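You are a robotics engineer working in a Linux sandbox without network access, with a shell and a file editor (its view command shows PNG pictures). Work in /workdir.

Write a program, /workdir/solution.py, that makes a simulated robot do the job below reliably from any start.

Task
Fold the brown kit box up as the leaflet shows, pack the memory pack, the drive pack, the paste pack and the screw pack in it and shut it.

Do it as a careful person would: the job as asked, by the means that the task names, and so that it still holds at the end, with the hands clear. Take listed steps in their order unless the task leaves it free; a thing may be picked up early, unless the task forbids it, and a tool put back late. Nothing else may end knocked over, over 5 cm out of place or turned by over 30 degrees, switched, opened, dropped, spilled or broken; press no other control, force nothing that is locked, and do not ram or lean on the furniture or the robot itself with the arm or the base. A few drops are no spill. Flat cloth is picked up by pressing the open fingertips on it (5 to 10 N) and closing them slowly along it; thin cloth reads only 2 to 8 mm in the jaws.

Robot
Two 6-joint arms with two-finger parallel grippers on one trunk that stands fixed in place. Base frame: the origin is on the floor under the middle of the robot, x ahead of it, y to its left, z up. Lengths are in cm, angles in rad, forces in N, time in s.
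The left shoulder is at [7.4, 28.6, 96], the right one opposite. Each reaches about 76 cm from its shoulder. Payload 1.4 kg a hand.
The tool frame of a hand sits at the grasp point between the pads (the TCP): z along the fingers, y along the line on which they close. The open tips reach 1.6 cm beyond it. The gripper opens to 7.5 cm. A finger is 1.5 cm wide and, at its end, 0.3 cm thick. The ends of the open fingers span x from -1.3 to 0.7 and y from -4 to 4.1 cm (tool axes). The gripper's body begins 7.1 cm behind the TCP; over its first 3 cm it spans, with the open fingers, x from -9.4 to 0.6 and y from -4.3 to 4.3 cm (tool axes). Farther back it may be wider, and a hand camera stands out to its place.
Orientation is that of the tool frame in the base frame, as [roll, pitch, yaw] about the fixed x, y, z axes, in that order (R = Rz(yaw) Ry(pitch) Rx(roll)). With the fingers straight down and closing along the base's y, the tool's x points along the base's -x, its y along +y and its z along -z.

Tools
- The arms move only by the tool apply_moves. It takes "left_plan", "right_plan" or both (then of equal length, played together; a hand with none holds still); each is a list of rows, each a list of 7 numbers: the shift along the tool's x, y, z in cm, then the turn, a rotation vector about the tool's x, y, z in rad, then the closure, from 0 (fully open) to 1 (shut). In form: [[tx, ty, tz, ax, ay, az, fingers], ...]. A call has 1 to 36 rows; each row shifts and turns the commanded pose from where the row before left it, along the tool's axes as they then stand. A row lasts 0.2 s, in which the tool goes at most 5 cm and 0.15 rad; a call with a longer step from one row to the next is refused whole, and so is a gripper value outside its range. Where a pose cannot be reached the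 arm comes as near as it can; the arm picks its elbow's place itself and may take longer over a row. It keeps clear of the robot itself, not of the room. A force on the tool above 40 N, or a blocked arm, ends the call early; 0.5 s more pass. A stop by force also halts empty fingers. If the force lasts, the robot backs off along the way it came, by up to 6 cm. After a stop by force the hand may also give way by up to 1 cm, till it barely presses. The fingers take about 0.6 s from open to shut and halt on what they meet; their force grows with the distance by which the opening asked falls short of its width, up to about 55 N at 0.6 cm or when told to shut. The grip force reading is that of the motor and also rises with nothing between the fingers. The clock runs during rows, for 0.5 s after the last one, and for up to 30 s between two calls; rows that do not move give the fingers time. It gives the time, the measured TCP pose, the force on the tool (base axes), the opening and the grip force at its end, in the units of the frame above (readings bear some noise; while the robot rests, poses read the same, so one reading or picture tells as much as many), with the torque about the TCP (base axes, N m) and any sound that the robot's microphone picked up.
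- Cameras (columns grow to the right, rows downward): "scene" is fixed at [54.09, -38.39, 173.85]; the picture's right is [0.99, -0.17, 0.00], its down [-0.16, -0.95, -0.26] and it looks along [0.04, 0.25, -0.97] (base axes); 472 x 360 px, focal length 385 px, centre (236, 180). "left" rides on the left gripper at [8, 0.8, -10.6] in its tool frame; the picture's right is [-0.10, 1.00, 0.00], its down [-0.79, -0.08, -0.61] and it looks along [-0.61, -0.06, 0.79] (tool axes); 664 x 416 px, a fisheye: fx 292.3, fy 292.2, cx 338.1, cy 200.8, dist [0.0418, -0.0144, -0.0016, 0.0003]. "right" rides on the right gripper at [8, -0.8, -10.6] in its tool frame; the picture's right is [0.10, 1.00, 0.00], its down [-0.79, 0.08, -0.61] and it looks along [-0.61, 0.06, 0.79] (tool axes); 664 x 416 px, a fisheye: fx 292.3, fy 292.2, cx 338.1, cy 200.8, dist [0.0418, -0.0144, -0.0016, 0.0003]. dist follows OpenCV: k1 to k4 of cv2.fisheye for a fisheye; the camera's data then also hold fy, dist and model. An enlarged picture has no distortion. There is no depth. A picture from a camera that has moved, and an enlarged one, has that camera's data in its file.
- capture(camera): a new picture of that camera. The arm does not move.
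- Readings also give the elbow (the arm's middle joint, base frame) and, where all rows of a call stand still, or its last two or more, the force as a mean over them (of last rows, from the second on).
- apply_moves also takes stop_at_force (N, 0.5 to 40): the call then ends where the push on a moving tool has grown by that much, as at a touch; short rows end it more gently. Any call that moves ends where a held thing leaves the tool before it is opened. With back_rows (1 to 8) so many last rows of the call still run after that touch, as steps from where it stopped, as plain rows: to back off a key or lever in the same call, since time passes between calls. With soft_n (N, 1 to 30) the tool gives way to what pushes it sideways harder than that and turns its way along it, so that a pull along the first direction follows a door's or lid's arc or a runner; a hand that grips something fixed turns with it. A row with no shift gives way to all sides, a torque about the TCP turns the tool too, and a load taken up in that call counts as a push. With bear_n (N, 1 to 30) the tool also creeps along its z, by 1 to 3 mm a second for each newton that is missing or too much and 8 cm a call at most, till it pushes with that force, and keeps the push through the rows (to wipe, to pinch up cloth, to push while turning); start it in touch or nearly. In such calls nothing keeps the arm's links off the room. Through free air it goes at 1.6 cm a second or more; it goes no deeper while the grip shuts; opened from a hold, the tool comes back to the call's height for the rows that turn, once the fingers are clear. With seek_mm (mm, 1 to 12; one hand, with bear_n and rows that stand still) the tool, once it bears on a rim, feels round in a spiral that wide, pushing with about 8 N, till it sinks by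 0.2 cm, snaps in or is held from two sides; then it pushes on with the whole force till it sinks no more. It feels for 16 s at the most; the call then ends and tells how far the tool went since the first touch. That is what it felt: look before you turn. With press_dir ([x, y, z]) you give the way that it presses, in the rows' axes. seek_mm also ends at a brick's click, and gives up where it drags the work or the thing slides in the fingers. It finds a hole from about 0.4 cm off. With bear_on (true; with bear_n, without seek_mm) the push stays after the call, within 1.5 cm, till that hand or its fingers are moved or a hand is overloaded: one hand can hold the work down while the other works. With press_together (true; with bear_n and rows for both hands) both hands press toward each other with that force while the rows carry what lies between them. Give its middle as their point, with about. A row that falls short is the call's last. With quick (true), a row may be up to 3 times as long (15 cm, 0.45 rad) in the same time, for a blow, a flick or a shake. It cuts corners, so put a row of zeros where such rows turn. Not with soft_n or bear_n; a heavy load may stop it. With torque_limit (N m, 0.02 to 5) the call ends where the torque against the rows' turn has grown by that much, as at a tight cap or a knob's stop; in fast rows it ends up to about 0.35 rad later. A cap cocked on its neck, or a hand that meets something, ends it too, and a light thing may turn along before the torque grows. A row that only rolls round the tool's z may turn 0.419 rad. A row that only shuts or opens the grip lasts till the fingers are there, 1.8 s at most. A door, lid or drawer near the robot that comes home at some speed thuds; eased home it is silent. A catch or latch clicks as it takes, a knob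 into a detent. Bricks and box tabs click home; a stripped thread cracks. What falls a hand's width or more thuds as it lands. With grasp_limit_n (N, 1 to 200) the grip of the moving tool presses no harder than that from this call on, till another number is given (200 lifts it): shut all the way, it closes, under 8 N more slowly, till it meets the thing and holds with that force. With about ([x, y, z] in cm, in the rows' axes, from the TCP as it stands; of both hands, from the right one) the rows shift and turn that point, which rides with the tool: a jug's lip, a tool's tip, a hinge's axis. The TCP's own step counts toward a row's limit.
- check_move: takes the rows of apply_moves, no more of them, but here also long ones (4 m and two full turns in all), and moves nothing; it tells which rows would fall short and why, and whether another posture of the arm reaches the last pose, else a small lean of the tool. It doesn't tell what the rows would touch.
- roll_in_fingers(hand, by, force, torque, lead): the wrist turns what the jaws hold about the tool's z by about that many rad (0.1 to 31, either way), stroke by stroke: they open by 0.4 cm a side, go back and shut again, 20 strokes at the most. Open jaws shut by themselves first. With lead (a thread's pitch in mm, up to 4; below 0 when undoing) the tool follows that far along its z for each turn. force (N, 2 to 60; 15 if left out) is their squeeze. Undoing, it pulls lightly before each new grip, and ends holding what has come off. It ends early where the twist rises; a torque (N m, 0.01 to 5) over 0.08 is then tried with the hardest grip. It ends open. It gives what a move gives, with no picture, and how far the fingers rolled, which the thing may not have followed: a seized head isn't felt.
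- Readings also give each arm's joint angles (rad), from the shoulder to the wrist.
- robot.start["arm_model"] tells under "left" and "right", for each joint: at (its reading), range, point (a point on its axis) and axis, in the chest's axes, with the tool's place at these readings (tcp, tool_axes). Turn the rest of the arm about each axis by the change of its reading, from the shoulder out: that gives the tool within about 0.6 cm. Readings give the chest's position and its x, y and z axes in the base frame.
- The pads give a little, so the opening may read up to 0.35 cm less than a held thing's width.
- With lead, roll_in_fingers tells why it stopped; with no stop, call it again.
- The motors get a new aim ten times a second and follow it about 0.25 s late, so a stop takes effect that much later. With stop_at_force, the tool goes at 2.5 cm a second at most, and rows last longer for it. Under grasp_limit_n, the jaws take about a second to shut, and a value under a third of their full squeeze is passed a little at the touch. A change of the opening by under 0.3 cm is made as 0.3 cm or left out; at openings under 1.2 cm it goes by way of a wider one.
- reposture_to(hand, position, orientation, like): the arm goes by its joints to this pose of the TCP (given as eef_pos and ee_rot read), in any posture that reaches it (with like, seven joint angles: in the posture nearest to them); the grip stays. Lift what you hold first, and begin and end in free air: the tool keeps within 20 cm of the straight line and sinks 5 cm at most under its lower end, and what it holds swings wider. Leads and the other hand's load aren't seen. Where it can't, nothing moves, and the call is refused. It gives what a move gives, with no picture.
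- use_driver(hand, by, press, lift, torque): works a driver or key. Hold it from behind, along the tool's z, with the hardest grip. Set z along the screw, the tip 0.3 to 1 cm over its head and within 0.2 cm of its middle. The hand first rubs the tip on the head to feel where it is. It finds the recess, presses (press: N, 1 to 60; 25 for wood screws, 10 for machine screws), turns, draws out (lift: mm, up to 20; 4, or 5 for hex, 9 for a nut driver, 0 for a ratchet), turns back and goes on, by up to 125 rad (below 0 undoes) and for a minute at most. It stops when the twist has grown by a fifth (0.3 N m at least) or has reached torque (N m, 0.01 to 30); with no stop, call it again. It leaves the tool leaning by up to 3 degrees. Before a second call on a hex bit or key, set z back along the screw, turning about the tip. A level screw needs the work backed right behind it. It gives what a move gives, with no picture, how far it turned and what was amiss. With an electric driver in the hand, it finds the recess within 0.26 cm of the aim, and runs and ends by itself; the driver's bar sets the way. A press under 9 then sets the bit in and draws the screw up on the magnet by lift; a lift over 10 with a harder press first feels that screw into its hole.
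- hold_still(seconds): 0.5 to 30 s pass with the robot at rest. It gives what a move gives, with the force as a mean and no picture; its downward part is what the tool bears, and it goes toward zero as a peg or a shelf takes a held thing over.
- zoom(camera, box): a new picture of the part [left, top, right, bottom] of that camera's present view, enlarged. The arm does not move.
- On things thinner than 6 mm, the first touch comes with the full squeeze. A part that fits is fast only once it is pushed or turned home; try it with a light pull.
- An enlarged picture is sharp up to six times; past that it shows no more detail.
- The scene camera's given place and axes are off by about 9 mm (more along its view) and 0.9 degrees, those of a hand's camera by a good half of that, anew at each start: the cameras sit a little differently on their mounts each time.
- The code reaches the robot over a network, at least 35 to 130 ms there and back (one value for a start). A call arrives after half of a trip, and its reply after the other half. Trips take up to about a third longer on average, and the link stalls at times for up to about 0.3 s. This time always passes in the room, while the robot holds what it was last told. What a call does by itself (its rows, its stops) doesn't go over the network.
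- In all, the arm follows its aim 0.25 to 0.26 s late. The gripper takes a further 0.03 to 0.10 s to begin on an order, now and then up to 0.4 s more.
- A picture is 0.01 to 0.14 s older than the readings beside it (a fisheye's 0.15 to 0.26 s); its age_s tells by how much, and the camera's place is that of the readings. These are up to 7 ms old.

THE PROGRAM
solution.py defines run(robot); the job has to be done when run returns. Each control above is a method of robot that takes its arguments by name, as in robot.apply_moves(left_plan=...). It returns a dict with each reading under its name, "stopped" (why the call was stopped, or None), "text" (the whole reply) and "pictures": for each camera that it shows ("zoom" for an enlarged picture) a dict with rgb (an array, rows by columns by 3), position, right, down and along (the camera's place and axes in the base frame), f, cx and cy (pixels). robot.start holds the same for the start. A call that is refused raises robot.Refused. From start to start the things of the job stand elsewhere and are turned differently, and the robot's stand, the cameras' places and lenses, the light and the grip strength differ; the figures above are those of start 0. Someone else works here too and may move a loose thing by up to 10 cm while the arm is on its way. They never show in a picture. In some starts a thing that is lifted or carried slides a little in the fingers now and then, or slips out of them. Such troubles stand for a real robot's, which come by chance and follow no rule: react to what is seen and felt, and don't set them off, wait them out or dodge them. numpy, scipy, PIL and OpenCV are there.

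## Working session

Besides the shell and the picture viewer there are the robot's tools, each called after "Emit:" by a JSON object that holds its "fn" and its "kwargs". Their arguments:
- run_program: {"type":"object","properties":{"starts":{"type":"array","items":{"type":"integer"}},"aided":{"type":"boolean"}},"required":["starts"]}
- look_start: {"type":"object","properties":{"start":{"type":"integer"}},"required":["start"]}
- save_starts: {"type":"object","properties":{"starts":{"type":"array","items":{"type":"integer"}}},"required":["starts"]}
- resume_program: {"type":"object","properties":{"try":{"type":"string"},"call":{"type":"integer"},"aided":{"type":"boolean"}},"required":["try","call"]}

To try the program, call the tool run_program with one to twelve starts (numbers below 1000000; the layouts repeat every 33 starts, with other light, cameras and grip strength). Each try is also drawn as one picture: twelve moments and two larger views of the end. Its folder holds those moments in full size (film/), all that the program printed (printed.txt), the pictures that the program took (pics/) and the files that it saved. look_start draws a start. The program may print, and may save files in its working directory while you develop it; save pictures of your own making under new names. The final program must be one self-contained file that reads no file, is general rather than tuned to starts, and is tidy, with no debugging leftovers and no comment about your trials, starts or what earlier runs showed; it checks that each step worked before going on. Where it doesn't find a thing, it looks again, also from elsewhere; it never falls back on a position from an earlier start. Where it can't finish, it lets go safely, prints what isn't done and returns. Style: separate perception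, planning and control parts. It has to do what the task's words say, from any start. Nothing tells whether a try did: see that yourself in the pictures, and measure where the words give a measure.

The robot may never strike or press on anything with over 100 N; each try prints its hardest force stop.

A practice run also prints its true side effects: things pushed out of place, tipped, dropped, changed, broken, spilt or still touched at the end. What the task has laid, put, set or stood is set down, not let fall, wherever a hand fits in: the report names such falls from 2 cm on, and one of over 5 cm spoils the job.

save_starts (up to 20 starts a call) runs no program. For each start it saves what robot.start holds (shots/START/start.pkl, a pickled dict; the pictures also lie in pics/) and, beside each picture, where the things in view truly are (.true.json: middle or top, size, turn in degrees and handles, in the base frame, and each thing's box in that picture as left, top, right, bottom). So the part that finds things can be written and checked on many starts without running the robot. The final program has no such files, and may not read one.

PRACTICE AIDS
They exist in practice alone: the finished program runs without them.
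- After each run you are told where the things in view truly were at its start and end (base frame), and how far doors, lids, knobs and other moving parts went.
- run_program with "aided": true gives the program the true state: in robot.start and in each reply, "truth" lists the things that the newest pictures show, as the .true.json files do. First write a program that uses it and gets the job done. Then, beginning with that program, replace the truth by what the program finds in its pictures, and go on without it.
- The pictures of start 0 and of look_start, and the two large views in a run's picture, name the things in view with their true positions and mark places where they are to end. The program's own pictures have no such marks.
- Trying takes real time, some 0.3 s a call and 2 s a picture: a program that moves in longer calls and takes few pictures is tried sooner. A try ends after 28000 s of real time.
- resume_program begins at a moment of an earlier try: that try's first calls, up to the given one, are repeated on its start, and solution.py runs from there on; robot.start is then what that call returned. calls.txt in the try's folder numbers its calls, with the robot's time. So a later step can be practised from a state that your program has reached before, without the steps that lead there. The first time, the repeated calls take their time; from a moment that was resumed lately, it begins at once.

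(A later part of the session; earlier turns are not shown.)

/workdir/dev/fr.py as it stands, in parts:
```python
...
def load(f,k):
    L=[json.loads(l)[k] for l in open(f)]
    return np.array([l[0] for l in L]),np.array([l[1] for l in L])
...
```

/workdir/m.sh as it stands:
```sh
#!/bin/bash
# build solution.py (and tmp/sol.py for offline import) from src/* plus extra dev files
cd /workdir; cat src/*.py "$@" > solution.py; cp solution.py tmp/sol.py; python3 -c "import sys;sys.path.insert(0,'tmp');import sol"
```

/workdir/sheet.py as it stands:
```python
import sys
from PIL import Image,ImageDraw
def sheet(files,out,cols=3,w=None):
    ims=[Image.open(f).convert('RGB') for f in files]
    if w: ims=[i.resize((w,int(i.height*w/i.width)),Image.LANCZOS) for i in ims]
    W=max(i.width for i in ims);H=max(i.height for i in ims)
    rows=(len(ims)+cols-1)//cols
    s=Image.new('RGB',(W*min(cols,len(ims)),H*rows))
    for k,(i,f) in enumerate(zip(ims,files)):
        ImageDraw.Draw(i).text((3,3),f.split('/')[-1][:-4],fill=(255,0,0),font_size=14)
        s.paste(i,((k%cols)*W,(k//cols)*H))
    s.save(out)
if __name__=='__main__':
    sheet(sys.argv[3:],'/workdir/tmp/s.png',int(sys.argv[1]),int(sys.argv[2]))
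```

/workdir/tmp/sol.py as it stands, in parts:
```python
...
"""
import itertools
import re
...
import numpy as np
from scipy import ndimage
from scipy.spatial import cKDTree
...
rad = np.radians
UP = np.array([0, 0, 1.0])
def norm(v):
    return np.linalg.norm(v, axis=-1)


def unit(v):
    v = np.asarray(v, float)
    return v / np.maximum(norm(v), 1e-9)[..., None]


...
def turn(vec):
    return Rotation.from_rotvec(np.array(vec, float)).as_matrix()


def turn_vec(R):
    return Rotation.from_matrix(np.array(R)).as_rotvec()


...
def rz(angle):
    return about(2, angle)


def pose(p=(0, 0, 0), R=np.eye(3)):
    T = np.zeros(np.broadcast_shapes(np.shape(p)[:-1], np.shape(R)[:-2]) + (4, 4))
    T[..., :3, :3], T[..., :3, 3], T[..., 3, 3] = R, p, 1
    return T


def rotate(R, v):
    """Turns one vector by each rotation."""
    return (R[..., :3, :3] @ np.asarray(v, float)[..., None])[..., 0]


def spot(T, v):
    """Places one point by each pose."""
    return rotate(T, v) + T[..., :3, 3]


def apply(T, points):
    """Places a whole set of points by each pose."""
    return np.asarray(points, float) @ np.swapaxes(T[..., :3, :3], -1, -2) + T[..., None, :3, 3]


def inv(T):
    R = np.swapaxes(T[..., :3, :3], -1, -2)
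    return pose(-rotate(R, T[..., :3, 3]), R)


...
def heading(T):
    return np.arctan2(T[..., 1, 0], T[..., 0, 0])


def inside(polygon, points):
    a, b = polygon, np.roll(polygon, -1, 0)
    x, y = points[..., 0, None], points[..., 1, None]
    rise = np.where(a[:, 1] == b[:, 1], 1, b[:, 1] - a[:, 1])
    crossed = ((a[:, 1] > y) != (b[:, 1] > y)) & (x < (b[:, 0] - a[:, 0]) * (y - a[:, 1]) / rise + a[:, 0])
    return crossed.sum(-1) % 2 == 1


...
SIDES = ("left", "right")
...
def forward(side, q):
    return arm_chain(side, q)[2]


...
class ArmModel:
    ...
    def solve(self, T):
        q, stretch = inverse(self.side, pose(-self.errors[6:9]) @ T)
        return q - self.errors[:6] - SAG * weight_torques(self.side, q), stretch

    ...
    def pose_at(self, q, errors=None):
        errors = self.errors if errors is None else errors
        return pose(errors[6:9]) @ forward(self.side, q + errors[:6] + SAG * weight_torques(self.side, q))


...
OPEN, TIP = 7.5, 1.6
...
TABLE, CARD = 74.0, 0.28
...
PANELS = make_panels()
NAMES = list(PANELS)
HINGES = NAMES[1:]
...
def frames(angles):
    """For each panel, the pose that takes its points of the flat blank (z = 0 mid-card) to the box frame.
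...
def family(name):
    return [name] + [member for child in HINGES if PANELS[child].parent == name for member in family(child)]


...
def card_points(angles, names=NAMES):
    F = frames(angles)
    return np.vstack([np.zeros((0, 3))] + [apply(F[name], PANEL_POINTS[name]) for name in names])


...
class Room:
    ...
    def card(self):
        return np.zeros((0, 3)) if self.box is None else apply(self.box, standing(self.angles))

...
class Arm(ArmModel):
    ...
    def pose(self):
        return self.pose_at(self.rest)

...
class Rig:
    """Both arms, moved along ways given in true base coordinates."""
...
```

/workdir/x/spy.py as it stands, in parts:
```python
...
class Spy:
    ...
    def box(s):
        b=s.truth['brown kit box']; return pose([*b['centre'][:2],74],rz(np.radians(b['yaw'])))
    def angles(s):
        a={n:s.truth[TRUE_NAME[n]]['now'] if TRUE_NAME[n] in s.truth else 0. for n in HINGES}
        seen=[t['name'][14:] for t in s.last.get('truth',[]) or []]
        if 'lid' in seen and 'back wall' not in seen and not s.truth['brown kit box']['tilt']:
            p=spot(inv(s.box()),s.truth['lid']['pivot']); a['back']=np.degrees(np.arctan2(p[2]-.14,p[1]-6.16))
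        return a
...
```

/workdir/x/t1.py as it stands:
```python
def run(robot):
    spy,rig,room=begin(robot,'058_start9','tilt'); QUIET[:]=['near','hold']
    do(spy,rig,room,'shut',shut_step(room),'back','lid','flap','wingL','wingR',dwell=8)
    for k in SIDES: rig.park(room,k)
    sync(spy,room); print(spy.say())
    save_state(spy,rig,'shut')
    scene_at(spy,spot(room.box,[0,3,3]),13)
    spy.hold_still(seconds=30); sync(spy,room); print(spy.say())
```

View /workdir/tmp/s.png

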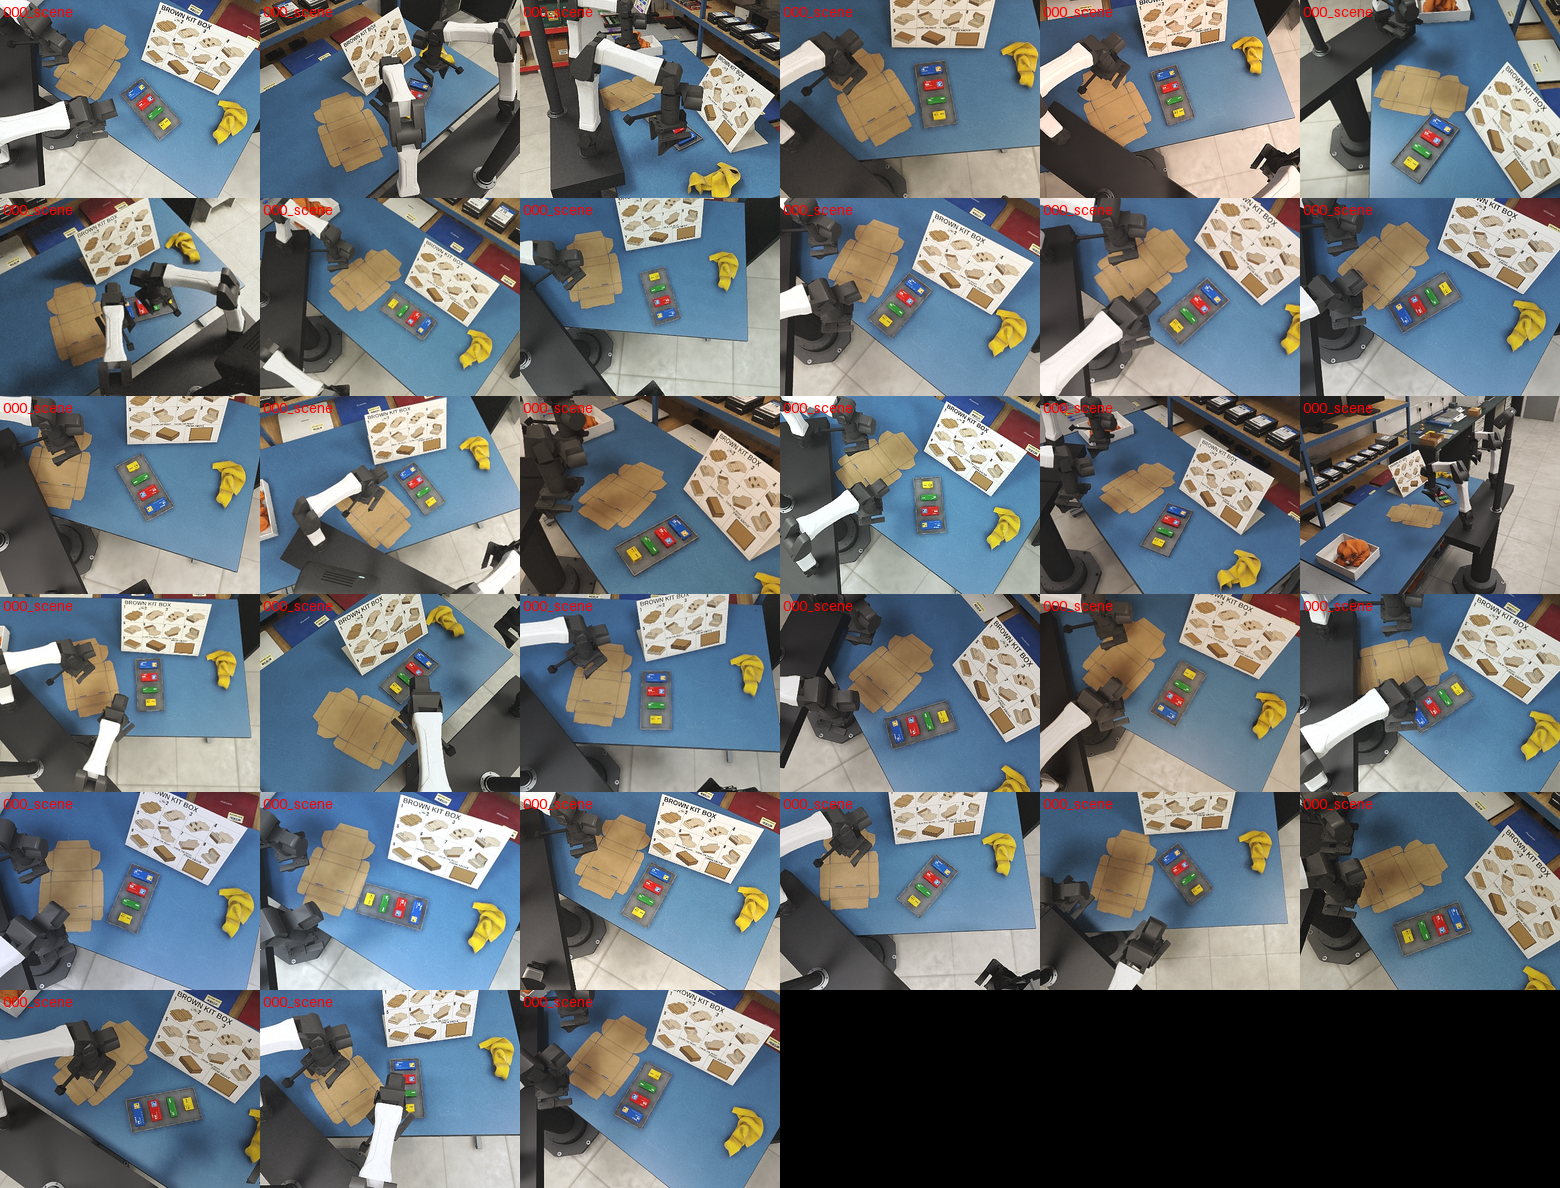

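```bash
cd /workdir; cat > x/col.py <<'E'
import sys,pickle,json,glob; sys.path.insert(0,'/workdir/tmp')
from sol import *
np.set_printoptions(precision=2,suppress=True,linewidth=170)
def proj(c,P):
    d=(P-c['position'])@np.c_[c['right'],c['down'],c['along']]
    if 'dist' in c:
        r=np.hypot(d[:,0],d[:,1]); t=np.arctan2(r,d[:,2]); s=t*np.polyval([*c['dist'][::-1],1],t*t)/r
    else: s=1/d[:,2]
    return d[:,:2]*s[:,None]*c['f']+[c['cx'],c['cy']]
out={}
for n in range(33):
    st=pickle.load(open(f'shots/{n}/start.pkl','rb'))
    for k,c in st['pictures'].items():
        th=json.load(open(glob.glob(f'shots/{n}/pics/*{k}.true.json')[0]))['things']
        L=np.log(cv2.GaussianBlur(c['rgb'].astype(np.float32),(0,0),.7)+6); w=L[...,0]-L[...,2]; t=2*L[...,1]-L[...,0]-L[...,2]; b=np.exp(L.mean(-1))
        F=np.dstack([w,t,b]); cam='scene' if k=='scene' else 'hand'
        for x in th:
            if x['name']=='brown kit box':
                T=pose([*x['centre'][:2],74],rz(rad(x['yaw']))); p=proj(c,apply(T,card_points({}))).round().astype(int)
                p=p[(p>=0).all(1)&(p<w.shape[::-1]).all(1)]; f=F[p[:,1],p[:,0]]
                g=f[(f[:,0]>.25)&(f[:,2]>35)]
                if len(g)>150: out.setdefault(('card',cam),[]).append(np.median(g,0))
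                g=np.mgrid[-25:25,-20:30].reshape(2,-1).T; p=proj(c,apply(T,np.c_[g,0*g[:,0]])).round().astype(int)
                p=p[(p>=0).all(1)&(p<w.shape[::-1]).all(1)]; f=F[p[:,1],p[:,0]]; g=f[(f[:,0]<-.2)&(f[:,2]>35)]
                if len(g)>150: out.setdefault(('table',cam),[]).append(np.median(g,0)); out.setdefault(('table95',cam),[]).append(np.percentile(g,95,0))
            if x['name'].endswith('pack'):
                l,u,r,d=[int(v) for v in x['box']]; f=F[max(u,0):d,max(l,0):r].reshape(-1,3)
                sel={'m':f[:,1]<-.6,'d':f[:,0]<-.9,'p':(f[:,1]>.8)&(f[:,0]<.5),'s':(f[:,1]>.6)&(f[:,0]>.8)}[x['name'][0]]
                if sel.sum()>40: out.setdefault((x['name'],cam),[]).append(np.median(f[sel],0))
for k,v in sorted(out.items()): v=np.array(v); print(k,len(v),'warm',np.percentile(v[:,0],[0,10,50,90,100]),'tint',np.percentile(v[:,1],[0,50,100]),'lum',np.percentile(v[:,2],[0,100]))
E
timeout 300 python3 x/col.py; python3 sheet.py 4 390 $(for n in 0 1 4 14 17 21 25 28; do ls shots/$n/pics/*left.png; done)
```

```text
Traceback (most recent call last):
  File "/workdir/x/col.py", line 27, in <module>
    l,u,r,d=[int(v) for v in x['box']]; f=F[max(u,0):d,max(l,0):r].reshape(-1,3)
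                             ~^^^^^^^
KeyError: 'box'
```

View /workdir/tmp/s.png

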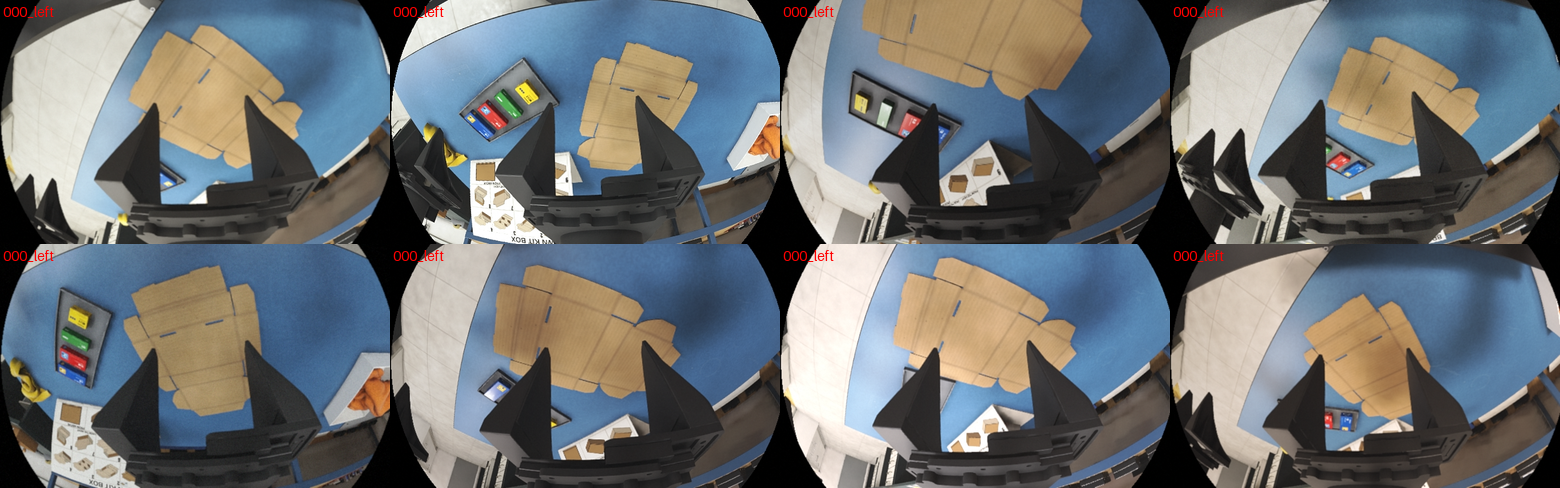

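```bash
cd /workdir; python3 - <<'E'
import json,glob
t=json.load(open(glob.glob('shots/1/pics/*left.true.json')[0])); print({k:str(v)[:400] for k,v in t.items() if k!='things'}); print([x for x in t['things'] if 'pack' in x['name'] or 'tray' in x['name']][:2])
E
sed -i "s/l,u,r,d=\[int(v) for v in x\['box'\]\]; f=F\[max(u,0):d,max(l,0):r\].reshape(-1,3)/g=np.mgrid[-5:5:.2,-3:3:.2].reshape(2,-1).T; p=proj(c,apply(pose([*x['centre'][:2],76.1],rz(rad(x['yaw']))),np.c_[g,0*g[:,0]])).round().astype(int); p=p[(p>=0).all(1)\&(p<w.shape[::-1]).all(1)]; f=F[p[:,1],p[:,0]]/; s/sel.sum()>40/sel.sum()>250/" x/col.py; timeout 300 python3 x/col.py
```

```text
{'time_s': '0.0'}
[{'name': 'memory pack', 'centre': [46.9, -16.6, 75.2], 'size': [8.5, 4.2, 1.7], 'yaw': -155.0, 'tilt': 0, 'foot_top_z': [74.4, 76.1], 'box': [149, 168, 203, 222]}, {'name': 'drive pack', 'centre': [49.8, -22.9, 75.2], 'size': [9.8, 4.0, 1.7], 'yaw': -155.0, 'tilt': 0, 'foot_top_z': [74.4, 76.1], 'box': [127, 185, 180, 238]}]
('card', 'hand') 65 warm [0.4  0.47 0.54 0.65 0.9 ] tint [0.1  0.16 0.22] lum [100.34 182.87]
('card', 'scene') 33 warm [0.41 0.47 0.56 0.65 0.73] tint [0.11 0.17 0.23] lum [103.87 158.03]
('drive pack', 'hand') 17 warm [-1.37 -1.28 -1.15 -1.04 -1.02] tint [-0.12  0.01  0.23] lum [ 80.05 148.  ]
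('drive pack', 'scene') 28 warm [-1.25 -1.22 -1.16 -1.08 -1.04] tint [-0.11  0.01  0.11] lum [ 82.34 120.41]
('memory pack', 'hand') 39 warm [0.79 0.94 1.17 1.4  1.62] tint [-1.36 -1.03 -0.76] lum [ 59.87 137.15]
('memory pack', 'scene') 33 warm [0.74 1.08 1.25 1.37 1.44] tint [-1.19 -1.11 -0.76] lum [ 61.56 103.41]
('paste pack', 'hand') 31 warm [-0.12 -0.07  0.02  0.08  0.36] tint [0.94 1.31 1.56] lum [ 71.45 143.99]
('paste pack', 'scene') 29 warm [-0.18 -0.08  0.01  0.1   0.18] tint [1.01 1.33 1.45] lum [ 69.66 108.03]
('screw pack', 'hand') 31 warm [1.   1.13 1.38 1.55 1.64] tint [0.86 1.11 1.29] lum [110.15 178.84]
('screw pack', 'scene') 29 warm [1.15 1.19 1.33 1.42 1.59] tint [0.9  1.11 1.23] lum [109.21 164.3 ]
('table', 'hand') 66 warm [-0.72 -0.67 -0.59 -0.52 -0.29] tint [0.03 0.08 0.15] lum [ 80.94 165.46]
('table', 'scene') 33 warm [-0.77 -0.68 -0.61 -0.53 -0.45] tint [0.02 0.09 0.16] lum [ 86.1  124.04]
('table95', 'hand') 66 warm [-0.56 -0.5  -0.35 -0.23 -0.21] tint [0.07 0.14 0.22] lum [ 96.68 215.34]
('table95', 'scene') 33 warm [-0.49 -0.41 -0.37 -0.31 -0.29] tint [0.06 0.13 0.22] lum [105.68 151.62]
```

```bash
cd /workdir; cat > src/30_perception.py <<'E'


# ======================================================================== perception: pictures

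def opened(mask, size):
    return cv2.morphologyEx(mask.astype(np.uint8), cv2.MORPH_OPEN, np.ones((size, size), np.uint8))


class View:
    """A picture, the kinds of surface in it, and where its camera stood."""

    def __init__(self, picture, arm=None):
        self.lens, self.arm = picture, arm
        axes = np.column_stack([picture[name] for name in ("right", "down", "along")])
        self.pose = pose(picture["position"], turn(turn_vec(axes)))
        if arm:
            self.q, self.mount = arm.rest, inv(forward(arm.side, arm.q)) @ self.pose
            self.pose = self.placed(arm.errors)
        logs = np.log(cv2.GaussianBlur(picture["rgb"].astype(np.float32), (0, 0), 0.7) + 6)
        self.warm, self.tint, bright = (logs @ np.float32(mix) for mix in ([1, 0, -1], [-1, 2, -1], [1 / 3] * 3))
        plain = (np.abs(self.tint - 0.15) < 0.3) & (bright > 3)
        blue = self.warm[plain & (self.warm < -0.25)]
        warm = self.warm - (np.clip(0.6 * (np.median(blue) + 0.58), -0.1, 0.1) if len(blue) > 500 else 0)
        self.table, self.card = plain & (warm < -0.2), plain & (warm > 0.29)
        self.known = 1 - cv2.dilate(opened(~(self.table | self.card), 6), np.ones((5, 5), np.uint8))
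        self.brown = np.clip(warm / 0.4, -1, 1)
        dx, dy = (cv2.Sobel(bright, -1, *order) / 8 for order in ((1, 0), (0, 1)))
        self.contrast = cv2.GaussianBlur(np.dstack([dx * dx, 2 * dx * dy, dy * dy]), (0, 0), 1.3)

    def placed(self, errors):
        """The hand camera's pose, given its arm's errors."""
        return self.arm.pose_at(self.q, errors) @ self.mount @ pose(errors[9:12], turn(errors[12:15]))

    @property
    def eye(self):
        return self.pose[:3, 3]

    def project(self, points):
        d, lens = (points - self.eye) @ self.pose[:3, :3], self.lens
        across = np.maximum(norm(d[..., :2]), 1e-9)
        angle = np.arctan2(across, d[..., 2])
        spread = angle * np.polyval([*lens["dist"][::-1], 1], angle ** 2) if "dist" in lens else np.tan(np.minimum(angle, 1.5))
        return d[..., :2] * (spread / across)[..., None] * [lens["f"], lens.get("fy", lens["f"])] + [lens["cx"] - 0.5, lens["cy"] - 0.5]

    @staticmethod
    def read(layer, pixels):
        """A layer's values at a table of pixels; zero outside the picture."""
        if not pixels.size:
            return np.zeros(pixels.shape[:-1] + layer.shape[2:])
        return cv2.remap(layer.astype(np.float32, copy=False), pixels.astype(np.float32), None, cv2.INTER_LINEAR)

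    def at(self, layer, points):
        return self.read(layer, self.project(points))


# ======================================================================== perception: the box

def blank_raster():
    """Which panel, counted from one, covers each square millimetre of the flat blank."""
    raster = np.zeros((600, 600), np.uint8)
    for number, name in enumerate(NAMES, 1):
        cv2.fillPoly(raster, [np.int32((PANELS[name].outline[:, ::-1] + 30) * 160 - 8)], number, shift=4)
    return raster


def panel_at(flat):
    cell = np.clip((flat[..., :2] + 30) * 10, 0, 599).astype(int)
    return RASTER[cell[..., 0], cell[..., 1]].astype(int) - 1


def blank_edges():
    """Points along the panels' outlines, with the way out of the panel, its number, and whether the card is cut there."""
    rows = []
    for number, name in enumerate(NAMES):
        outline = PANELS[name].outline
        for a, b in zip(outline, np.roll(outline, -1, 0)):
            out = unit(b - a)[::-1] * [1, -1]
            out *= -1 if inside(outline, (a + b) / 2 + 0.02 * out) else 1
            count = int(norm(b - a) / 0.7)
            rows += [[*(a + (b - a) * (k + 0.5) / count), 0, *out, 0, number] for k in range(count)]
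    rows = np.array(rows)
    points, outs, numbers = rows[:, :3], rows[:, 3:6], rows[:, 6].astype(int)
    parents = np.array([NAMES.index(PANELS[name].parent or name) for name in NAMES])
    beyond = panel_at(points + 0.25 * outs)
    return points, outs, numbers, (beyond < 0) | ((parents[beyond] != numbers) & (parents[numbers] != beyond))


RASTER = blank_raster()
EDGE_POINTS, EDGE_OUTS, EDGE_PANELS, EDGE_CUT = blank_edges()
Edges = namedtuple("Edges", "panel flat point pixel normal rim")
Edges.__doc__ = "Points of the card's edges that a view should show; rim tells which have the table behind them."
Sighting = namedtuple("Sighting", "box angles")


def panel_poses(sighting):
    return sighting.box @ np.array(list(frames(sighting.angles).values()))


def card_depth(poses, eye, points):
    """How far beyond each point the sight line through it first meets card."""
    back = inv(poses)
    start, ends = spot(back, eye)[:, None], apply(back, points)
    share = start[..., 2] / np.where(ends[..., 2] == start[..., 2], 1e-9, start[..., 2] - ends[..., 2])
    met = (share > 0) & (panel_at(start + share[..., None] * (ends - start)) == np.arange(len(poses))[:, None])
    return np.where(met, share - 1, np.inf).min(0) * norm(points - eye)


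def visible_edges(view, poses):
    T = poses[EDGE_PANELS]
    middle, out, face = spot(T, EDGE_POINTS), rotate(T, EDGE_OUTS), T[:, :3, 2]
    sight = unit(view.eye - middle)
    along, cut_seen = np.cross(face, out), (out * sight).sum(1)
    aside = unit(np.cross(along, sight))
    aside *= np.sign((aside * out).sum(1))[:, None]
    behind = card_depth(poses, view.eye, middle + 0.4 * aside)
    rim = np.isinf(behind)
    keep = (card_depth(poses, view.eye, middle - 0.1 * aside) > -0.5) & (rim | EDGE_CUT & (behind > 0.7))
    keep &= norm(np.cross(along, sight)) > 0.4
    flat = EDGE_POINTS + np.outer(CARD / 2 * np.sign((face * aside).sum(1)) * (rim | (cut_seen < 0.1)), UP)
    point = spot(T[keep], flat[keep])
    pixel = view.project(point)
    normal = unit(view.project(point + 0.1 * along[keep]) - pixel)[:, ::-1] * [1, -1]
    normal *= np.sign((normal * (view.project(point + 0.1 * aside[keep]) - pixel)).sum(1))[:, None]
    return Edges(EDGE_PANELS[keep], flat[keep], point, pixel, normal, rim[keep])


def edge_response(view, edges, reach):
    """How much the picture looks like each edge at each pixel across it, and where it can tell."""
    pixels = edges.pixel[:, None] + np.arange(-reach - 3, reach + 4)[:, None] * edges.normal[:, None]
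    brown, (x, y) = view.read(view.brown, pixels), edges.normal.T
    contrast = np.sqrt(np.abs(view.read(view.contrast, pixels[:, 3:-3]) @ np.c_[x * x, x * y, y * y][..., None]))[..., 0]
    step = (brown[:, 1:-5] + brown[:, 2:-4] - brown[:, 4:-2] - brown[:, 5:-1]) / 4
    line = 1.3 * contrast / (contrast + 0.04) - 0.15 + np.minimum(brown[:, 6:], 0)
    known = view.read(view.known, pixels[:, 3:-3]) > 0.9
    return np.where(edges.rim[:, None], step, line) + np.minimum(brown[:, :-6], 0), known


def panel_scores(views, sighting):
    """For each panel, how well its edges lie on those in the pictures, and how many of their points show."""
    poses, totals = panel_poses(sighting), np.zeros((2, len(NAMES)))
    for view in views:
        edges = visible_edges(view, poses)
        response, known = edge_response(view, edges, 2)
        for total, weights in zip(totals, (known[:, 2] * (response.max(1) - 0.4), known[:, 2])):
            total += np.bincount(edges.panel, weights, len(NAMES))
    return totals


def agreement(views, sighting):
    score, count = panel_scores(views, sighting).sum(1)
    return score / (count + 20)


def pivot(view):
    return spot(view.arm.pose_at(view.q), [0, 0, TIP]) if view.arm else view.eye


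def fit(views, guess, reaches, box_spread, angle_spread, view_spread):
    """Draws the model's edges onto those in the pictures, searching ever fewer pixels across them.

    The box's pose, its folds and each camera's pose may stray by their spreads. Gives the fitted
    sighting, and for each view its camera's shift and turn with how firmly these are fixed.
    """
    spread = np.r_[box_spread * np.array([1, 1, 0.05]), np.full(len(HINGES), angle_spread),
                   np.tile(np.repeat(view_spread, 3), len(views))]
    own, x, moved = 3 + len(HINGES), np.zeros(len(spread)), [copy.copy(view) for view in views]
    pivots = [pivot(view) for view in views]

    def sighting(x):
        return Sighting(guess.box @ pose([x[0], x[1], 0], rz(x[2])),
                        {name: guess.angles[name] + change for name, change in zip(HINGES, x[3:own])})

    for reach in reaches:
        poses, rows, misses, weights = panel_poses(sighting(x)), [], [], []
        slopes = np.array([(panel_poses(sighting(x + step)) - poses) / 1e-4 if free else 0 * poses
                           for step, free in zip(1e-4 * np.eye(len(x))[:own], spread > 1e-5)])
        for n, view in enumerate(moved):
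            twist = x[own + 6 * n:own + 6 * n + 6]
            view.pose = pose(pivots[n] + twist[:3], turn(twist[3:])) @ pose(-pivots[n]) @ views[n].pose
            edges = visible_edges(view, poses)
            response, known = edge_response(view, edges, reach + 1)
            best = 1 + np.where(known, response - 0.15 * np.linspace(-1, 1, 2 * reach + 3) ** 2, -1)[:, 1:-1].argmax(1)
            before, peak, after = (response[np.arange(len(best)), best + k] for k in (-1, 0, 1))
            misses.append(best - reach - 1 + np.clip((after - before) / np.maximum(4 * peak - 2 * before - 2 * after, 1e-3), -0.5, 0.5))
            weights.append(known[np.arange(len(best)), best] * np.clip(3 * (peak - 0.35), 0, 1) * np.where(edges.rim, 1, 0.6))
            pull = np.stack([((view.project(edges.point + d) - edges.pixel) * edges.normal).sum(1) for d in np.eye(3) / 100], 1) * 100
            row = np.zeros((len(pull), len(x)))
            row[:, :own] = (spot(slopes[:, edges.panel], edges.flat) * pull).sum(-1).T
            row[:, own + 6 * n:own + 6 * n + 6] = -np.c_[pull, np.cross(edges.point - pivots[n], pull)]
            rows.append(row)
        rows, misses, weights, step = np.vstack(rows) * spread, np.concatenate(misses), np.concatenate(weights) / 4, 0 * x
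        for scale in np.geomspace(max(reach, 3), 1 + reach / 8, 5):
            weighted = rows.T * weights / (1 + ((misses - rows @ step) / scale) ** 2) ** 2
            firmness = weighted @ rows
            step = np.linalg.solve(firmness + np.eye(len(x)), weighted @ misses - x / spread)
        x = x + step * spread
    firmness = firmness / np.outer(spread, spread)
    return sighting(x), [(view.pose, firmness[k:k + 6, k:k + 6]) for view, k in zip(moved, range(own, len(x), 6))]


FIXED = 1e-6
CELL = 0.5
GRID = np.stack(np.meshgrid(np.arange(0, 100, CELL), np.arange(-70, 80, CELL), [TABLE], indexing="ij"), -1)[:, :, 0]


def on_table(eye, points):
    return eye + (points - eye) * ((eye[2] - TABLE) / (eye[2] - points[..., 2]))[..., None]


def locate(views, guess, yaws, within):
    """The pose at which the card's outline, folded as guessed, best covers the brown in the pictures."""
    plans = [view.at((view.card * 1.0 - view.table - 0.3 * (1 - view.known)), GRID[::2, ::2]) for view in views]
    plans, corner = [np.pad(plan, 30) for plan in plans], GRID[0, 0]
    far = norm(GRID[::2, ::2] - guess.box[:3, 3]) > within
    best = (-np.inf, None)
    for yaw in yaws:
        poses, cover = panel_poses(guess._replace(box=guess.box @ pose(R=rz(yaw)))), 0
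        for view, plan in zip(views, plans):
            shape = np.zeros((61, 61), np.float32)
            for T, name in zip(poses, NAMES):
                outline = on_table(view.eye, apply(T, np.pad(PANELS[name].outline, ((0, 0), (0, 1))))) - guess.box[:3, 3]
                cv2.fillPoly(shape, [np.int32((outline[:, 1::-1] + 30) * 16)], 1, shift=4)
            cover = cover + cv2.matchTemplate(plan, shape, cv2.TM_CCORR)
        cell = np.unravel_index(np.where(far, -np.inf, cover).argmax(), cover.shape)
        if cover[cell] > best[0]:
            best = (cover[cell], pose(corner + [*cell, 0], guess.box[:3, :3] @ rz(yaw)))
    return guess._replace(box=best[1])


def scan(views, sighting, name):
    """The sighting with this crease at the angle that suits the pictures best."""
    options = [sighting._replace(angles={**sighting.angles, name: a})
               for a in (sighting.angles[name], *np.arange(0, 112, 1.5 if name in ("back", "lid", "front") else 4))]
    scores = np.array([panel_scores(views, option)[0].sum() for option in options])
    scores[0] += 2
    return options[scores.argmax()]


CALIBRATED = (0.1, 0.004)


def refine(views, guess):
    """Fits the box from a guess, and seeks the angle of each panel that does not show where it should."""
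    found = fit(views, guess, (22, 14, 8, 5), 2, 2, CALIBRATED)[0]
    for name in HINGES:
        score, count = panel_scores(views, found)[:, [NAMES.index(member) for member in family(name)]]
        if name != "top" and score[0] < 0.2 * count[0] + 1 and score.sum() < 0.3 * count.sum() + 1:
            found = fit(views, scan(views, found, name), (5,), 0.5, 2, CALIBRATED)[0]
    return fit(views, found, (6, 4, 3), 0.5, 3, CALIBRATED)[0]


def track(views, guesses):
    """The sighting that suits the pictures best, and how well; a box that is far from its guessed place is sought."""
    def best(options):
        return max(((agreement(views, found), found) for found in options), key=lambda option: option[0])

    rough = best(fit(views, guess, (22, 14, 8, 5), 2, 5, CALIBRATED)[0] for guess in guesses)
    if rough[0] < 0.22:
        sought = [locate(views, locate(views, guess, rad(np.arange(-60, 61, 6)), 20), rad(np.arange(-6, 7, 2)), 5)
                  for guess in guesses]
        rough = best([rough[1]] + [fit(views, guess, (22, 14, 8, 5), 2, 5, CALIBRATED)[0] for guess in sought])
    return best([refine(views, rough[1])])


# ======================================================================== perception: the arms' errors

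FLAT = dict.fromkeys(HINGES, 0.0)
ERROR_SPREAD = np.r_[0.012, 0.018, 0.012, [0.04] * 3, 1.2, 0.5, 0.4, [0.4] * 3, [0.007] * 3]


def resect(view, box, spread):
    """Where the camera stood as seen from the flat blank, with a matrix that weighs a shift and turn from there."""
    guess = Sighting(box, FLAT)
    own = copy.copy(view)
    if spread[0] > 0.5:
        own.pose = box @ inv(locate([view], guess, rad(np.arange(-9, 10, 3)), 8).box) @ view.pose
    (camera, firmness), = fit([own], guess, (24, 16, 10, 6, 4, 3), FIXED, FIXED, spread)[1]
    own.pose = camera
    if agreement([own], guess) < 0.25:
        return None
    doubt = np.linalg.inv(firmness + 1e-3 * np.eye(6)) + np.diag(np.repeat([0.07, 0.003], 3) ** 2)
    return inv(box) @ camera, np.linalg.cholesky(np.linalg.inv(doubt)).T


def adjust(fixes, arms, box):
    """Sets the arms' errors so that the cameras stand where they were found from the blank; gives the blank's pose."""
    def unpack(x):
        return box @ pose([x[0], x[1], 0], rz(x[2])), dict(zip(SIDES, x[3:].reshape(2, -1) * ERROR_SPREAD))

    def misses(x):
        blank, errors = unpack(x)
        rows = [x[:3] / 5, x[3:]]
        for view, camera, weights in fixes:
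            D = view.placed(errors[view.arm.side]) @ inv(blank @ camera)
            rows.append(weights @ np.r_[spot(D, tips[view]) - tips[view], turn_vec(D[:3, :3])])
        return np.concatenate(rows)

    tips = {view: pivot(view) for view, _, _ in fixes}
    start = np.concatenate([np.zeros(3)] + [arms[side].errors / ERROR_SPREAD for side in SIDES])
    blank, errors = unpack(least_squares(misses, start, loss="soft_l1", f_scale=2, max_nfev=12).x)
    for side in SIDES:
        arms[side].errors = errors[side]
    for view, _, _ in fixes:
        view.pose = view.placed(view.arm.errors)
    return blank
E
sed -i 's/^import itertools/import copy\nimport itertools/; s/^from scipy import ndimage/from scipy import ndimage\nfrom scipy.optimize import least_squares/' src/10_geometry.py
./m.sh x/spy.py x/t1.py
cat > x/draw.py <<'E'
import sys,pickle,json,glob,time; sys.path.insert(0,'/workdir/tmp')
from sol import *
np.set_printoptions(precision=2,suppress=True,linewidth=170)
def overlay(view,s,crop=True,scale=2):
    im=cv2.resize(view.lens['rgb'][...,::-1],None,fx=scale,fy=scale,interpolation=cv2.INTER_CUBIC).copy()
    e=visible_edges(view,panel_poses(s)); r,k=edge_response(view,e,2)
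    for p,rim,q,kk in zip(e.pixel,e.rim,r.max(1),k[:,2]):
        c=(160,160,160) if not kk else (0,0,255) if q<.4 else (0,255,0) if rim else (255,255,0)
        cv2.circle(im,tuple(int(v) for v in (p+.5)*scale),1,c,-1)
    if crop and len(e.pixel):
        a=np.maximum((e.pixel.min(0)-20)*scale,0).astype(int); b=((e.pixel.max(0)+20)*scale).astype(int); c=im[a[1]:b[1],a[0]:b[0]]
        if c.size: im=c
    return im
def sheet(ims,cols,w,h,name='/workdir/tmp/s.png'):
    S=np.zeros((h*-(-len(ims)//cols),w*cols,3),np.uint8)
    for i,m in enumerate(ims):
        f=min(w/m.shape[1],h/m.shape[0]); m=cv2.resize(m,(min(w,int(m.shape[1]*f)),min(h,int(m.shape[0]*f))),interpolation=cv2.INTER_AREA); S[i//cols*h:i//cols*h+m.shape[0],i%cols*w:i%cols*w+m.shape[1]]=m
    cv2.imwrite(name,S)
def true_box(n):
    for f in glob.glob(f'/workdir/shots/{n}/pics/*.true.json'):
        for b in json.load(open(f))['things']:
            if b['name']=='brown kit box': return pose([*b['centre'][:2],74],rz(rad(b['yaw'])))
def xya(T): return np.r_[T[:2,3],np.degrees(heading(T))]
E
cat > x/p1.py <<'E'
from draw import *
ims=[]
for n in range(33):
    class R: start=pickle.load(open(f'/workdir/shots/{n}/start.pkl','rb'))
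    rig=Rig(R); P=R.start['pictures']; t=time.time()
    V=[View(P['scene'])]+[View(P[k],rig[k]) for k in SIDES]
    s=locate(V,Sighting(pose([40,10,74]),FLAT),rad(np.arange(0,360,6)),45); t1=time.time()-t
    F=[resect(v,s.box,(1.5,.05)) for v in V]
    fixes=[(v,*f) for v,f in zip(V[1:],F[1:]) if f]
    b=adjust(fixes,rig,s.box)
    print(n,xya(inv(true_box(n))@s.box),xya(inv(true_box(n))@b),[int(f is not None) for f in F],'%.1f %.1f'%(t1,time.time()-t),'%.2f %.2f'%tuple(agreement([v],Sighting(b,FLAT)) for v in V[1:]))
    if n in(4,17,25): ims+=[overlay(v,Sighting(b,FLAT)) for v in V[1:]]
sheet(ims,3,520,420)
E
cd x; OPENBLAS_NUM_THREADS=1 timeout 500 python3 p1.py
```

```text
0 [ 0.97 -0.48  0.  ] [ 0.04 -0.05  1.67] [1, 1, 1] 0.3 0.6 0.28 0.26
1 [0.19 0.06 5.  ] [-0.4   0.26  0.2 ] [1, 1, 1] 0.3 0.6 0.35 0.35
2 [-1.47 -0.14  1.  ] [-0.23  0.12 -1.32] [1, 1, 1] 0.2 0.6 0.31 0.27
3 [-0.26  0.44  2.  ] [ 0.49 -0.2   0.8 ] [1, 1, 1] 0.2 0.6 0.31 0.32
4 [-2.1 -0.1 -2. ] [-0.95  0.06 -0.26] [1, 1, 0] 0.2 0.5 0.28 -0.75
5 [ 0.41 -0.31 -8.  ] [-0.58  0.03 -0.95] [1, 1, 1] 0.2 0.5 0.33 0.34
6 [-1.33 -0.44  2.  ] [ 0.24 -1.24  1.82] [1, 1, 1] 0.2 0.6 0.35 0.35
7 [ 1.15 -1.75 -4.  ] [-0.57 -0.27 -1.28] [1, 1, 1] 0.2 0.6 0.32 0.30
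8 [-0.79 -0.23 -0.  ] [0.46 1.04 0.25] [1, 1, 1] 0.2 0.6 0.33 0.37
9 [-2.06  2.06  5.  ] [-1.01  0.28  2.37] [1, 1, 1] 0.2 0.5 0.33 0.40
10 [ 0.53  0.63 -2.  ] [ 0.3   0.35 -2.53] [1, 1, 1] 0.2 0.5 0.30 0.36
11 [ 0.16 -0.12 -0.  ] [0.26 0.15 0.53] [1, 1, 1] 0.2 0.5 0.28 0.34
12 [0.47 0.2  5.  ] [ 0.46 -0.38  0.97] [1, 1, 1] 0.2 0.6 0.35 0.32
13 [ 1.22 -1.38  7.  ] [-0.45 -0.23 -0.26] [1, 1, 1] 0.2 0.6 0.28 0.36
14 [-0.96  0.5  -1.  ] [-0.53  0.47  0.79] [1, 1, 1] 0.2 0.5 0.29 0.35
15 [-1.09 -0.78  2.  ] [ 0.36 -0.05 -0.74] [1, 1, 1] 0.2 0.6 0.28 0.36
16 [-2.52  1.16 -1.  ] [ 0.16  0.01 -1.93] [1, 1, 1] 0.2 0.6 0.27 0.39
17 [ 1.37 -0.68 -3.  ] [ 0.79 -0.02  0.33] [1, 1, 1] 0.2 0.5 0.33 0.25
18 [-0.77 -0.84 -4.  ] [ 0.32  0.52 -0.09] [1, 1, 1] 0.2 0.6 0.33 0.35
19 [-0.13 -0.69 -1.  ] [ 0.35  0.13 -0.58] [1, 1, 1] 0.2 0.5 0.37 0.36
20 [-0.41 -0.96 -4.  ] [-0.2  -0.88  0.44] [1, 1, 1] 0.2 0.5 0.33 0.32
21 [-1.53  0.32  4.  ] [-1.1   0.07  1.86] [1, 1, 1] 0.2 0.5 0.34 0.35
22 [-1.   -1.13  2.  ] [-0.65 -0.39 -0.03] [1, 1, 1] 0.2 0.5 0.29 0.35
23 [ 0.91 -0.65  3.  ] [ 0.27 -0.64  1.03] [1, 1, 1] 0.2 0.5 0.29 0.34
24 [-1.36 -0.9  -1.  ] [ 0.87  0.75 -0.9 ] [1, 1, 1] 0.2 0.5 0.29 0.37
25 [ 0.6  -1.16  2.  ] [ 0.93  1.3  -0.33] [1, 1, 1] 0.2 0.5 0.30 0.34
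26 [-0.51 -0.17 -2.  ] [ 0.61 -0.15  1.2 ] [1, 1, 1] 0.2 0.5 0.30 0.30
27 [ 0.06 -0.78  2.  ] [-0.12 -0.55 -2.  ] [1, 1, 0] 0.2 0.4 0.27 -0.35
28 [1.11 0.76 1.  ] [ 1.38  0.7  -1.61] [1, 1, 1] 0.2 0.5 0.30 0.37
29 [ 0.36 -0.   -4.  ] [0.18 0.11 0.13] [1, 0, 1] 0.2 0.4 -0.25 0.25
30 [ 0.89  0.55 -3.  ] [ 0.5  -0.14  0.27] [1, 1, 0] 0.2 0.4 0.34 -0.30
31 [ 1.7  -2.14 -8.  ] [ 1.67 -0.4  -3.96] [1, 1, 1] 0.2 0.5 0.33 0.38
32 [0.74 0.67 0.  ] [ 0.3  -0.04 -1.35] [1, 1, 1] 0.2 0.5 0.33 0.37
```

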